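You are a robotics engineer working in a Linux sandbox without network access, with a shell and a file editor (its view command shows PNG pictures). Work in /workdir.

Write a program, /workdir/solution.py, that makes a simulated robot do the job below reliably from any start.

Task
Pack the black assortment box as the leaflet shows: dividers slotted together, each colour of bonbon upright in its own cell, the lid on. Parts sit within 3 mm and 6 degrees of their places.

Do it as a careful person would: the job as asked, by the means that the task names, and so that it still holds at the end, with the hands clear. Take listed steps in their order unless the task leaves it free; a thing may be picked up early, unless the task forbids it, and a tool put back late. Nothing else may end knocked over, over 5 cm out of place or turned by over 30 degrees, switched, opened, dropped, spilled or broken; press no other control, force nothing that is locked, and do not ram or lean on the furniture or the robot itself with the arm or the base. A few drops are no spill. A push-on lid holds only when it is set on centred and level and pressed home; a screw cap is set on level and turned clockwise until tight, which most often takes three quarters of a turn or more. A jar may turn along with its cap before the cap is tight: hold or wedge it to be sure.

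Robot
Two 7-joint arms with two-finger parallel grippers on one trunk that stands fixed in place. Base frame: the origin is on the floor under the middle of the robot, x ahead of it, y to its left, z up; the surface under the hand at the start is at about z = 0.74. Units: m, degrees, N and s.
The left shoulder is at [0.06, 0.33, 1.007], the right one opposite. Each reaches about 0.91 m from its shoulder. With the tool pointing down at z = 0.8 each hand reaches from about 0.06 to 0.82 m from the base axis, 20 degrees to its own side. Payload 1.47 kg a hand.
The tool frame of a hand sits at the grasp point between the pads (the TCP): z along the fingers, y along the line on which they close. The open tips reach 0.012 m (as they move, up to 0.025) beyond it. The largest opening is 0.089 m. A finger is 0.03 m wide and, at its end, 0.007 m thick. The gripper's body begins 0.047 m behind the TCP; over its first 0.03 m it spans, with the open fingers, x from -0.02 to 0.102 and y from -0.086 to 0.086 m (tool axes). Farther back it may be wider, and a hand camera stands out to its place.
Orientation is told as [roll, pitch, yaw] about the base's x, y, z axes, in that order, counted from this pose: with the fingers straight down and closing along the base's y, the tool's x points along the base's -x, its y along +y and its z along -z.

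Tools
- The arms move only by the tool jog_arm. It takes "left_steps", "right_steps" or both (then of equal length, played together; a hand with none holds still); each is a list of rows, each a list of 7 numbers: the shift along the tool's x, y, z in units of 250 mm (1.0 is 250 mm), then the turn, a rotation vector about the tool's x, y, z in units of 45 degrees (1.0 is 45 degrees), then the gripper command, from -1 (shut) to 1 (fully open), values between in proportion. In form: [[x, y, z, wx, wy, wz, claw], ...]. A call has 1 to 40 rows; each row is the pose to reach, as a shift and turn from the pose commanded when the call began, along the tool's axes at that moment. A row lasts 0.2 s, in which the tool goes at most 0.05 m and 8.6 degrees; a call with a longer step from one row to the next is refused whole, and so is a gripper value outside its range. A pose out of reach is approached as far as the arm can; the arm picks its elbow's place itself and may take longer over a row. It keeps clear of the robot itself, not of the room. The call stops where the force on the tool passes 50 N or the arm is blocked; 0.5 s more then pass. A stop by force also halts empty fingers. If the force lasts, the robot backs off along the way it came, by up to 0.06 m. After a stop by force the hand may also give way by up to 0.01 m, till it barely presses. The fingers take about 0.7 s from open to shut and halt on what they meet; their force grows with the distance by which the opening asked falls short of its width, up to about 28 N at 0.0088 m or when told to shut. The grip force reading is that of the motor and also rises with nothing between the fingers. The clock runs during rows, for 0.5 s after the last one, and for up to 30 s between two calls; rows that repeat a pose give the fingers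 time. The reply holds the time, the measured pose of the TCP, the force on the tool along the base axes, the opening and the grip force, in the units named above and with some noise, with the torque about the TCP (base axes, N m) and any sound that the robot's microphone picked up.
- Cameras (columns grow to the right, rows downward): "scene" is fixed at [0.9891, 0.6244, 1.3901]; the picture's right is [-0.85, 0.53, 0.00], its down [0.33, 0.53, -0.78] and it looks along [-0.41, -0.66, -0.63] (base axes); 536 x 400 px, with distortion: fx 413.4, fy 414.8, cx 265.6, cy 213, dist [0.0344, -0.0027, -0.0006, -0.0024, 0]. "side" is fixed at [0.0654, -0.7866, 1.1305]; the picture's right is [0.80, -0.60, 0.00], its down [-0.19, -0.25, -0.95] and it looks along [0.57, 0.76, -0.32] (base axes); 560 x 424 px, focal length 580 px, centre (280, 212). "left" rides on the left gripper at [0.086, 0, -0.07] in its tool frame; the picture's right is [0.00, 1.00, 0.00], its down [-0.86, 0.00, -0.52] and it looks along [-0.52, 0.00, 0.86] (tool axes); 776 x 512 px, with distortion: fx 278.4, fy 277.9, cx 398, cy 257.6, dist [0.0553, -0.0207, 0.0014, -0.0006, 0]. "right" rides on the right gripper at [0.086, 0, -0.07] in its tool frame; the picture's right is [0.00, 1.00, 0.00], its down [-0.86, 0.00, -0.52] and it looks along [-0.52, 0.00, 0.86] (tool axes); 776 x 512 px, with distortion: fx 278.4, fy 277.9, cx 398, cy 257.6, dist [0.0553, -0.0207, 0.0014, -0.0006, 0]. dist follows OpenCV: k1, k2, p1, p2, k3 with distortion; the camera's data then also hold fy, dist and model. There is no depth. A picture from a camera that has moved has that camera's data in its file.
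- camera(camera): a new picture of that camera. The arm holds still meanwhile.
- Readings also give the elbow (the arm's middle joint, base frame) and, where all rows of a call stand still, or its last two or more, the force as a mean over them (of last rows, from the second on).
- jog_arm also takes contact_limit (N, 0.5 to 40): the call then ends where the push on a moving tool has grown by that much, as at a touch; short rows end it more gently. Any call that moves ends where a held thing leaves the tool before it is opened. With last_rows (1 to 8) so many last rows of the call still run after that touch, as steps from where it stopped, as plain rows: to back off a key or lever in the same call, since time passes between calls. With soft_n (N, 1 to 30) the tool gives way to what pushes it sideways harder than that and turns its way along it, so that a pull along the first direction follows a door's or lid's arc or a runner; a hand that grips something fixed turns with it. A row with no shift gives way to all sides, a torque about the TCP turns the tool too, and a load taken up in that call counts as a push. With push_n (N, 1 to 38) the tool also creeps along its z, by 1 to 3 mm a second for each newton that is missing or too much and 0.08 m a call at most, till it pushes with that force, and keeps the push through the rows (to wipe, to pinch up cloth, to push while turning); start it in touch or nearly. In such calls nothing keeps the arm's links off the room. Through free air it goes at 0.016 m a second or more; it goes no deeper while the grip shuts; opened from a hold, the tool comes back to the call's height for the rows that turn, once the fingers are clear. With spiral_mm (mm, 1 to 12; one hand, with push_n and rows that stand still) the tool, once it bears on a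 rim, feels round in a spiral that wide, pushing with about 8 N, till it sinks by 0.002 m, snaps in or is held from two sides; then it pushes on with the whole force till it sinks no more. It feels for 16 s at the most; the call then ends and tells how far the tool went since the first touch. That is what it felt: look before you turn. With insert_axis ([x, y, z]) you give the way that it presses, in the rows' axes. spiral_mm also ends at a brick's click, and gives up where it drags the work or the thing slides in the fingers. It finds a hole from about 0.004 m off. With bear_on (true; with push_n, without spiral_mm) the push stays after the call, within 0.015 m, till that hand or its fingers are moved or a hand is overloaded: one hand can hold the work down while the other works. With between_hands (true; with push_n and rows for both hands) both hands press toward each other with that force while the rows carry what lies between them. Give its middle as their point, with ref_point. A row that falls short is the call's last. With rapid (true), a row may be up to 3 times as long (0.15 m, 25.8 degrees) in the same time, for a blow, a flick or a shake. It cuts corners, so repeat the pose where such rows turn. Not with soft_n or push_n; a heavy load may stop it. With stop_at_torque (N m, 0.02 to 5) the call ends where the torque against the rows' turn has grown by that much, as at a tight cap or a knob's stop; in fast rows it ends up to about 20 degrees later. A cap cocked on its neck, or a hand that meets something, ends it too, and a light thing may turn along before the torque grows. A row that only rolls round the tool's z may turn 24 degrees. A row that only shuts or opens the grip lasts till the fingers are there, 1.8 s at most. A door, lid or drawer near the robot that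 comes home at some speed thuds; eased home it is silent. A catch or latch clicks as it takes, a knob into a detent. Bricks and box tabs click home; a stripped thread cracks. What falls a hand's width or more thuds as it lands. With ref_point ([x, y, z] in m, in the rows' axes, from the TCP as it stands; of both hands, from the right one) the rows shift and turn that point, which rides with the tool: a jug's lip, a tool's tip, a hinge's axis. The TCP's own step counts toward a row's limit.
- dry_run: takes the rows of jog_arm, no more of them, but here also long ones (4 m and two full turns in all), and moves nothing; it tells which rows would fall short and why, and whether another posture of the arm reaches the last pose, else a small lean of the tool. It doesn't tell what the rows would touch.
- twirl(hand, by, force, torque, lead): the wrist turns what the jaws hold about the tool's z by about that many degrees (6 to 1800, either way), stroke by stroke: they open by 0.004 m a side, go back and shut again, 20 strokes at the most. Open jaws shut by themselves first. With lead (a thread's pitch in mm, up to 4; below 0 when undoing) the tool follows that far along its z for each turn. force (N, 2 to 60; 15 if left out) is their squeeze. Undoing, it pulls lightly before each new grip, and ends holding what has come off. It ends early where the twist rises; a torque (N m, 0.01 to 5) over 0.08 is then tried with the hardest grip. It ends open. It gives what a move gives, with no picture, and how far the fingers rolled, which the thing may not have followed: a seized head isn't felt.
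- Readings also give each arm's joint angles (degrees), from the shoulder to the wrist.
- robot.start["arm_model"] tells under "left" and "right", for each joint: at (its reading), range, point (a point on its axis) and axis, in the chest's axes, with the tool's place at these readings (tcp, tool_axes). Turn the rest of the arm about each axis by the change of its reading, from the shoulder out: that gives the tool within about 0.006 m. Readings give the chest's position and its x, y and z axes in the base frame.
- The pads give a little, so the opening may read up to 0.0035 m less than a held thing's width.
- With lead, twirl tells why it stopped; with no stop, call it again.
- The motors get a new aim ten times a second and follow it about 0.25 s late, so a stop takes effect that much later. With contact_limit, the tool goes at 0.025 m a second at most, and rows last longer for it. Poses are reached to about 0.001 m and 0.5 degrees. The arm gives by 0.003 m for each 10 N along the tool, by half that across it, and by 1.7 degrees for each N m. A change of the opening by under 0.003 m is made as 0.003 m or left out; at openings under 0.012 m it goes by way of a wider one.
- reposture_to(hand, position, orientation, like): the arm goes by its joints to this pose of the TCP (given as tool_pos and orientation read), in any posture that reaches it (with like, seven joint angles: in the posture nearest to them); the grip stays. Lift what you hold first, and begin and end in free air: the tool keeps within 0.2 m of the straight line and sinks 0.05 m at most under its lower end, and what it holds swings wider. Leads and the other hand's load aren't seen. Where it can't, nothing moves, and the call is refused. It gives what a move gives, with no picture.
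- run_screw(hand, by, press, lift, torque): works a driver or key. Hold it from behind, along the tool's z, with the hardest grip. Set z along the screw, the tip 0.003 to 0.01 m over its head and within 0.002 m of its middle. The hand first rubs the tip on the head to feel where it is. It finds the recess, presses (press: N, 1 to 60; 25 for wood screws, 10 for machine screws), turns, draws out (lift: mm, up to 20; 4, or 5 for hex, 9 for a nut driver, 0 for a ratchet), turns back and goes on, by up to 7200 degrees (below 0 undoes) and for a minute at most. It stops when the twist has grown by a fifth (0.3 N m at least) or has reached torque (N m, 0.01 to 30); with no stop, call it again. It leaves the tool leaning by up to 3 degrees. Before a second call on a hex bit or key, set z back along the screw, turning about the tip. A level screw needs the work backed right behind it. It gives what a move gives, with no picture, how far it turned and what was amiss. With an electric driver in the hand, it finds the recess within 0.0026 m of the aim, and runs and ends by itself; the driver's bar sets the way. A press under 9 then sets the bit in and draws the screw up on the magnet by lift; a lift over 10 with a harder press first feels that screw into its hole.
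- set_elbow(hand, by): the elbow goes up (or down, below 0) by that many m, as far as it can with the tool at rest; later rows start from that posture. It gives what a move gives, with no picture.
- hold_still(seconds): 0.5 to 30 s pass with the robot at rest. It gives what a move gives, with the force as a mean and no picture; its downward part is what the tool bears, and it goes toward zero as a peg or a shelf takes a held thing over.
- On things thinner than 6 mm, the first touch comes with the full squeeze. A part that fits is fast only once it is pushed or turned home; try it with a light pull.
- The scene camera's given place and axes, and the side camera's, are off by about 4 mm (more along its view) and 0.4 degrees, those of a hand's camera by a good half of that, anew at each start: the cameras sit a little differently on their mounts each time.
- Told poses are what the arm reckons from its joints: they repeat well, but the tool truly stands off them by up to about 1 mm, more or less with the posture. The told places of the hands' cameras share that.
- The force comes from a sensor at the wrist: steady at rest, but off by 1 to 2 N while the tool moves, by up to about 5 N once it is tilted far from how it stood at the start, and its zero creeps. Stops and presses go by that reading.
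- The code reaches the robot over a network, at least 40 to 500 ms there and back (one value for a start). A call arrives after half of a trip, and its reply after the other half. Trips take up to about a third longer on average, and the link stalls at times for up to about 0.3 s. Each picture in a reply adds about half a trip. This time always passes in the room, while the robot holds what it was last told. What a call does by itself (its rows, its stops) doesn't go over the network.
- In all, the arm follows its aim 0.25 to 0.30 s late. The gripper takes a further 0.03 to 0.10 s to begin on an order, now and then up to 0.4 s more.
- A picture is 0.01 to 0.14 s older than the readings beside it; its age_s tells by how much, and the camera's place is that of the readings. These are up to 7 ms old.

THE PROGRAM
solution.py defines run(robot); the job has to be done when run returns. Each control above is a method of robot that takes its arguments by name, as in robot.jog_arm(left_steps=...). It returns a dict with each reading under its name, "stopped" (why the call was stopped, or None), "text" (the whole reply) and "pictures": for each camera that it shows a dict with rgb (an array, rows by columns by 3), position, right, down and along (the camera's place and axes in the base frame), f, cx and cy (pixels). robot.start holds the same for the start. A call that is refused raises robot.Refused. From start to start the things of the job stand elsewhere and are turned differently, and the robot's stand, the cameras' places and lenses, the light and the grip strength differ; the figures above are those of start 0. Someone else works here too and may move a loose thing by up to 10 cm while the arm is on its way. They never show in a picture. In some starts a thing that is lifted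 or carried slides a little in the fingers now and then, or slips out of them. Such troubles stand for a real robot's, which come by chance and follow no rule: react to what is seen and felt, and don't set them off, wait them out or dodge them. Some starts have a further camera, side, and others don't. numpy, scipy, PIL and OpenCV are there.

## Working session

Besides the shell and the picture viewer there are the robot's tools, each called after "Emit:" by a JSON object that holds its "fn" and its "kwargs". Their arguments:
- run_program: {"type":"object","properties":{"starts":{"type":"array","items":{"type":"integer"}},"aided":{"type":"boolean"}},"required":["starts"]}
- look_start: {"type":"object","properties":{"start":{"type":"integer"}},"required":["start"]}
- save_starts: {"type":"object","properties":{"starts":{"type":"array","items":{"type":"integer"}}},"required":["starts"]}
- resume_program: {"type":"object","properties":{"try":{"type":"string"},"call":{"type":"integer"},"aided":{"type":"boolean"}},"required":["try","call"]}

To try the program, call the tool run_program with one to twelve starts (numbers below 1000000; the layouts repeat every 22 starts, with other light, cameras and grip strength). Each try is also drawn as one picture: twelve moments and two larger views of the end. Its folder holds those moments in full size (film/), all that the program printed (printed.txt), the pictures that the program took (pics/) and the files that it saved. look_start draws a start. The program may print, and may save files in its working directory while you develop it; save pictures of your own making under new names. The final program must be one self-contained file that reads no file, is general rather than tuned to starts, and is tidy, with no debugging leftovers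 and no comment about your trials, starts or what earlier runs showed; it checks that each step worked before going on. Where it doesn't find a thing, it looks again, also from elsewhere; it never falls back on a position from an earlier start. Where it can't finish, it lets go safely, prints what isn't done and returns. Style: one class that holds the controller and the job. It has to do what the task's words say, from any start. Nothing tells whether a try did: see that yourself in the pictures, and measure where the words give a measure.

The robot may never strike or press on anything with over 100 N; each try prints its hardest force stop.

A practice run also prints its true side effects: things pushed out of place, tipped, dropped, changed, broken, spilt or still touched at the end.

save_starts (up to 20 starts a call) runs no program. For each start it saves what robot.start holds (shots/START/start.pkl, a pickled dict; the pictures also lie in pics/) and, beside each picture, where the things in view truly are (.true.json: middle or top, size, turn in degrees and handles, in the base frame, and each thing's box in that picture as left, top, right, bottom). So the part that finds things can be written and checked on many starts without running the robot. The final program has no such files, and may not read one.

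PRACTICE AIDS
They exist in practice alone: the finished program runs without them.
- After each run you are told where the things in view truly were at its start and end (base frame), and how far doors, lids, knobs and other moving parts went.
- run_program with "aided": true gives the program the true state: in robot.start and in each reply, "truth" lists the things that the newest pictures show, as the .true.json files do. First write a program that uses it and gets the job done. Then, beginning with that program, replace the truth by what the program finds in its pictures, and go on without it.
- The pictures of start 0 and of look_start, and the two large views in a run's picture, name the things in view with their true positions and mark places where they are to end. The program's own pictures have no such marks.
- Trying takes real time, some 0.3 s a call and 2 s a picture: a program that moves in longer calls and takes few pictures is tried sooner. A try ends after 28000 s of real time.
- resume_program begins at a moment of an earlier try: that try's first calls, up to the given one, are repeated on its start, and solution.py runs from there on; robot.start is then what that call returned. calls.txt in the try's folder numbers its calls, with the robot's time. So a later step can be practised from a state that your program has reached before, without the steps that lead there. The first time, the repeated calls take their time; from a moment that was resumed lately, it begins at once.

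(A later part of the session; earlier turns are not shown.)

View /tmp/ev.png

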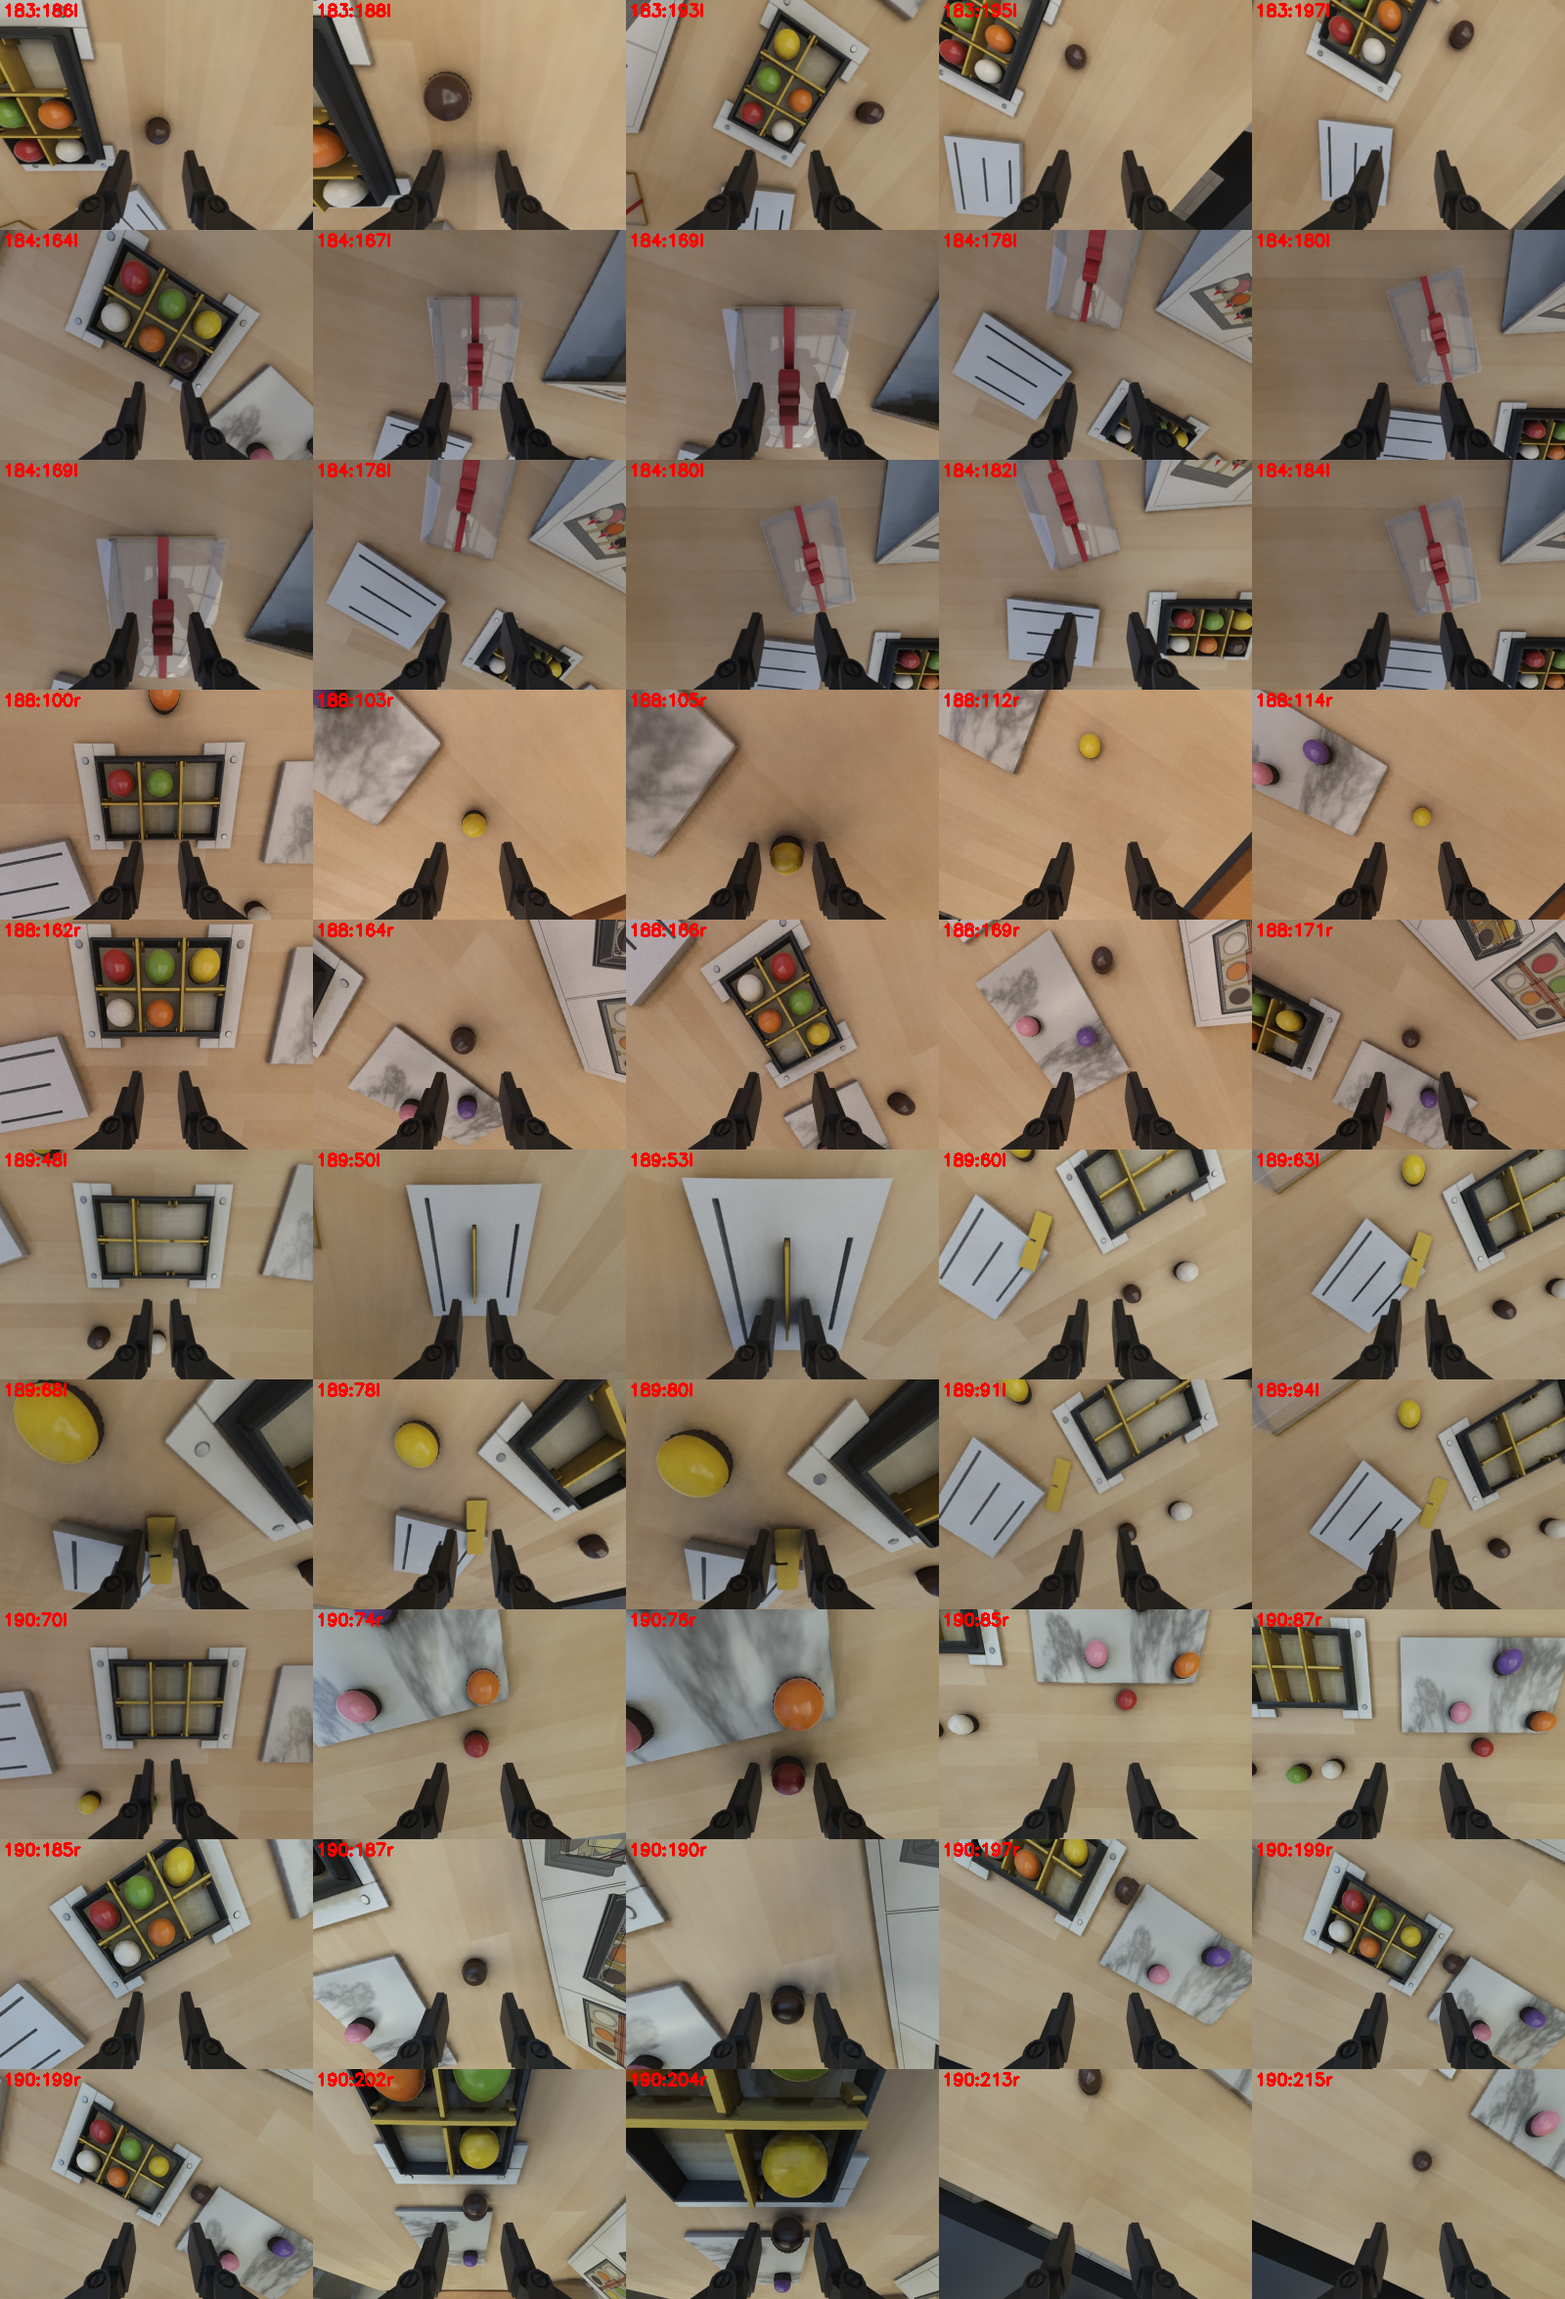

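View /tmp/ov.png

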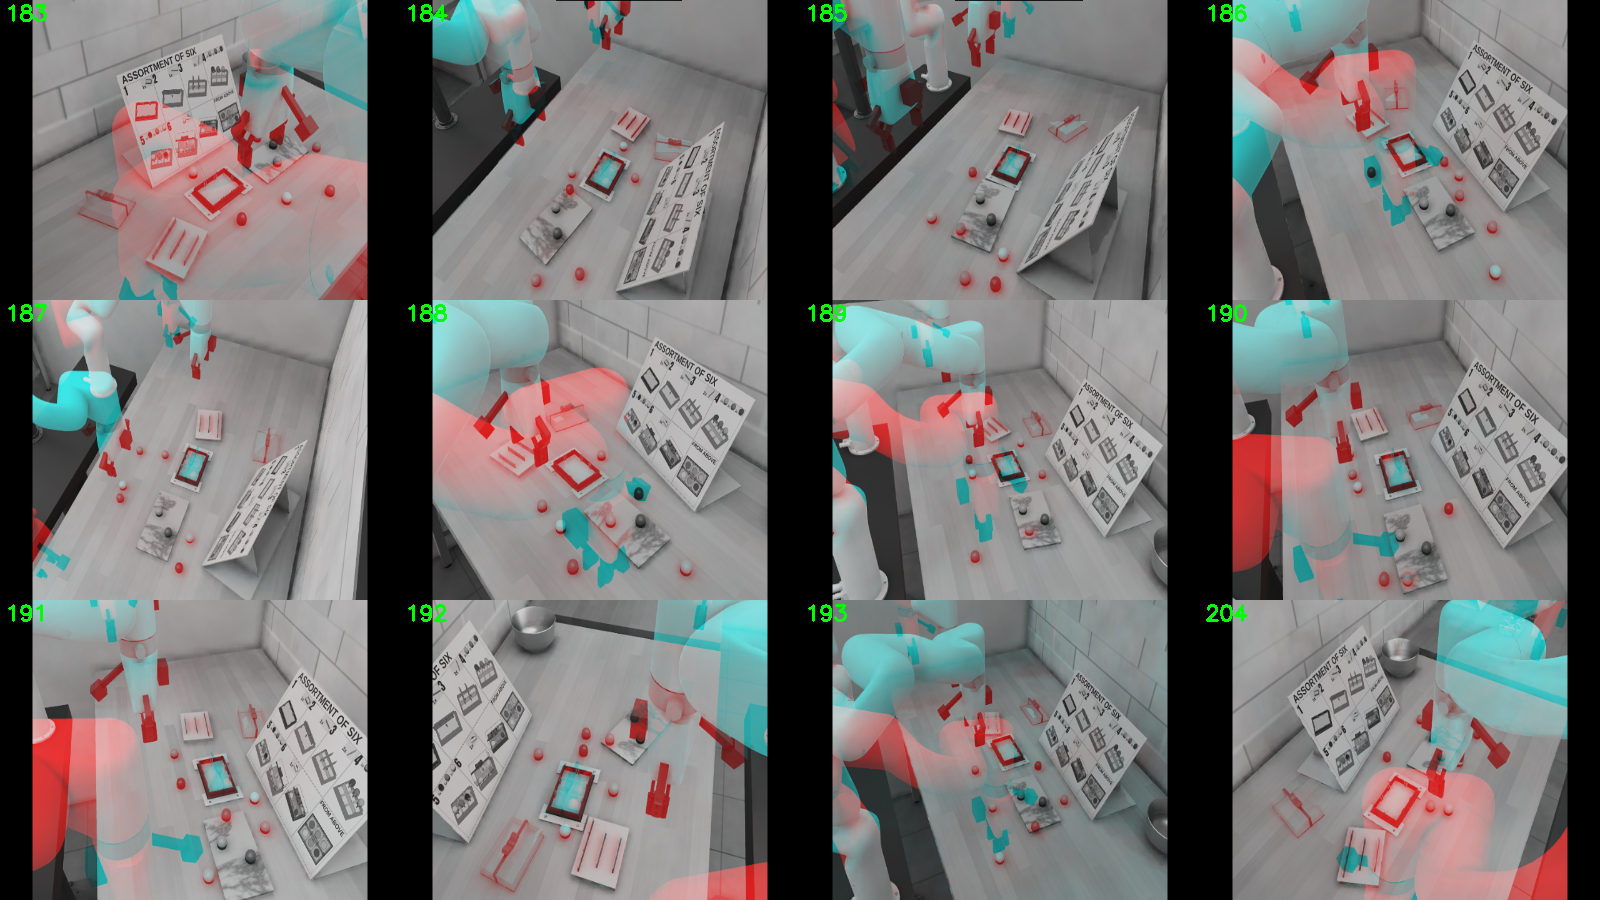

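```bash
cd /workdir && cmp solution.py tools/final_061.py && echo identical && python3 -m py_compile solution.py && wc -l solution.py && grep -n "^class \|^def \|^import \|^from " solution.py && echo "--- file / truth / debug use:" && grep -n -i "open(\|imwrite\|imread\|pickle\|np.load\|np.save\|truth\|debug\|TODO" solution.py; echo "--- prints:"; grep -n "print(" solution.py
```

```text
identical
1547 solution.py
8:from contextlib import suppress
9:from itertools import product
10:from types import SimpleNamespace as Record
12:import cv2
13:import numpy as np
14:from numpy.linalg import inv, norm
15:from scipy.spatial.transform import Rotation
46:def changed(record, **changes):
52:def frame(place=(0, 0, 0), axes=np.eye(3)):
58:def turn(axis, angle):
62:def apply(pose, points):
66:def unit(vectors):
70:def wrap(angle):
74:def bearing(vector):
78:def lean(pose):
83:def lean_alike(a, b):
87:def apart(a, b):
91:def tip_depth(gap):
101:def told_camera(picture):
106:def make_view(picture, tool, mount, gap, wood=None):
129:def wood_colour(view, known):
141:def project(view, points):
152:def on_level(view, pixels, height):
160:def sample(image, pixels):
167:def patches(view, mask, height):
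182:def table_grid(step):
189:def edges_at(points, tangents, outward, change):
193:def edge(start, end, outward, change, count):
198:def finger_edges(gap):
215:def box_edges(eye):
231:def block_edges(eye, low, high, change, counts):
243:def divider_edges(eye, length, hidden):
251:def lid_edges(eye):
265:def bonbon_edges(eye, flavour, in_cell):
287:def edge_offsets(view, pixels, normals, change, reach):
300:def fit(shape, pose, views, slack, reaches=(6, 4, 2, 2)):
337:def good(fits, share, count):
342:def fit_mount(views):
355:def is_same(a, b, distance=0.022):
359:def fit_thing(name, pose, views, slack, reaches=(5, 3, 2, 2), hidden=0.0):
370:def refine(thing, views, reaches=(4, 3, 2, 2)):
379:def find_boxes(view):
385:def guess_lids(view, lift):
392:def find_lids(view):
397:def find_fallen_lid(views):
406:def is_gold(tone):
410:def find_dividers(view):
421:def gold_image(view, known):
431:def sift_poses(name, places, views, golds):
449:def find_fallen(name, views, known, allowed):
462:def right_way_up(divider, views):
481:def facing_axes(view, places):
488:def tones_round(view, places, offsets):
493:def likeness(tones, flavour):
506:def match_bonbon(view, place):
536:def guess_bonbons(view, allowed, height=0.016):
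550:def find_bonbons(view, allowed, height=0.016):
558:def find_perched(name, views, box):
566:def shifted(bonbon, seen):
571:def has_its_colour(bonbon, view):
575:def cup_for_dome(bonbon, view):
583:def best_stance(bonbon, views):
602:def find_toppled(name, views, known, allowed):
609:def offset_in_cell(name, seat, view):
618:def find_filled(seats, view):
625:def bare_table(views):
639:def distance_map(taken):
643:def read_map(distances, points):
648:def within(pose, half, points):
653:def distance_to(thing, points):
697:def finger_points(gap):
705:def load_points(load):
711:def pointing(place, yaw, tilt=0.0):
716:def raised(pose, by):
720:def with_tips_at(tool, gap, height):
725:def posture(hand, tool):
732:def nearer_hand(place):
736:def shortfall(value, wanted):
744:def grip_at(tips, wide, tight, width, cost, hands=tuple(HANDS), makeshift=False):
749:def lid_grips():
756:def face_grips(name):
764:def edge_grips(divider):
774:def bonbon_grips(bonbon):
794:def grips_for(thing):
800:class Packer:
1546:def run(robot):
--- file / truth / debug use:
--- prints:
1539:            print(f'Stopped: {trouble}. Not done: ' + ', '.join(name for name, _ in STEPS[len(self.done):]) + '.')
```

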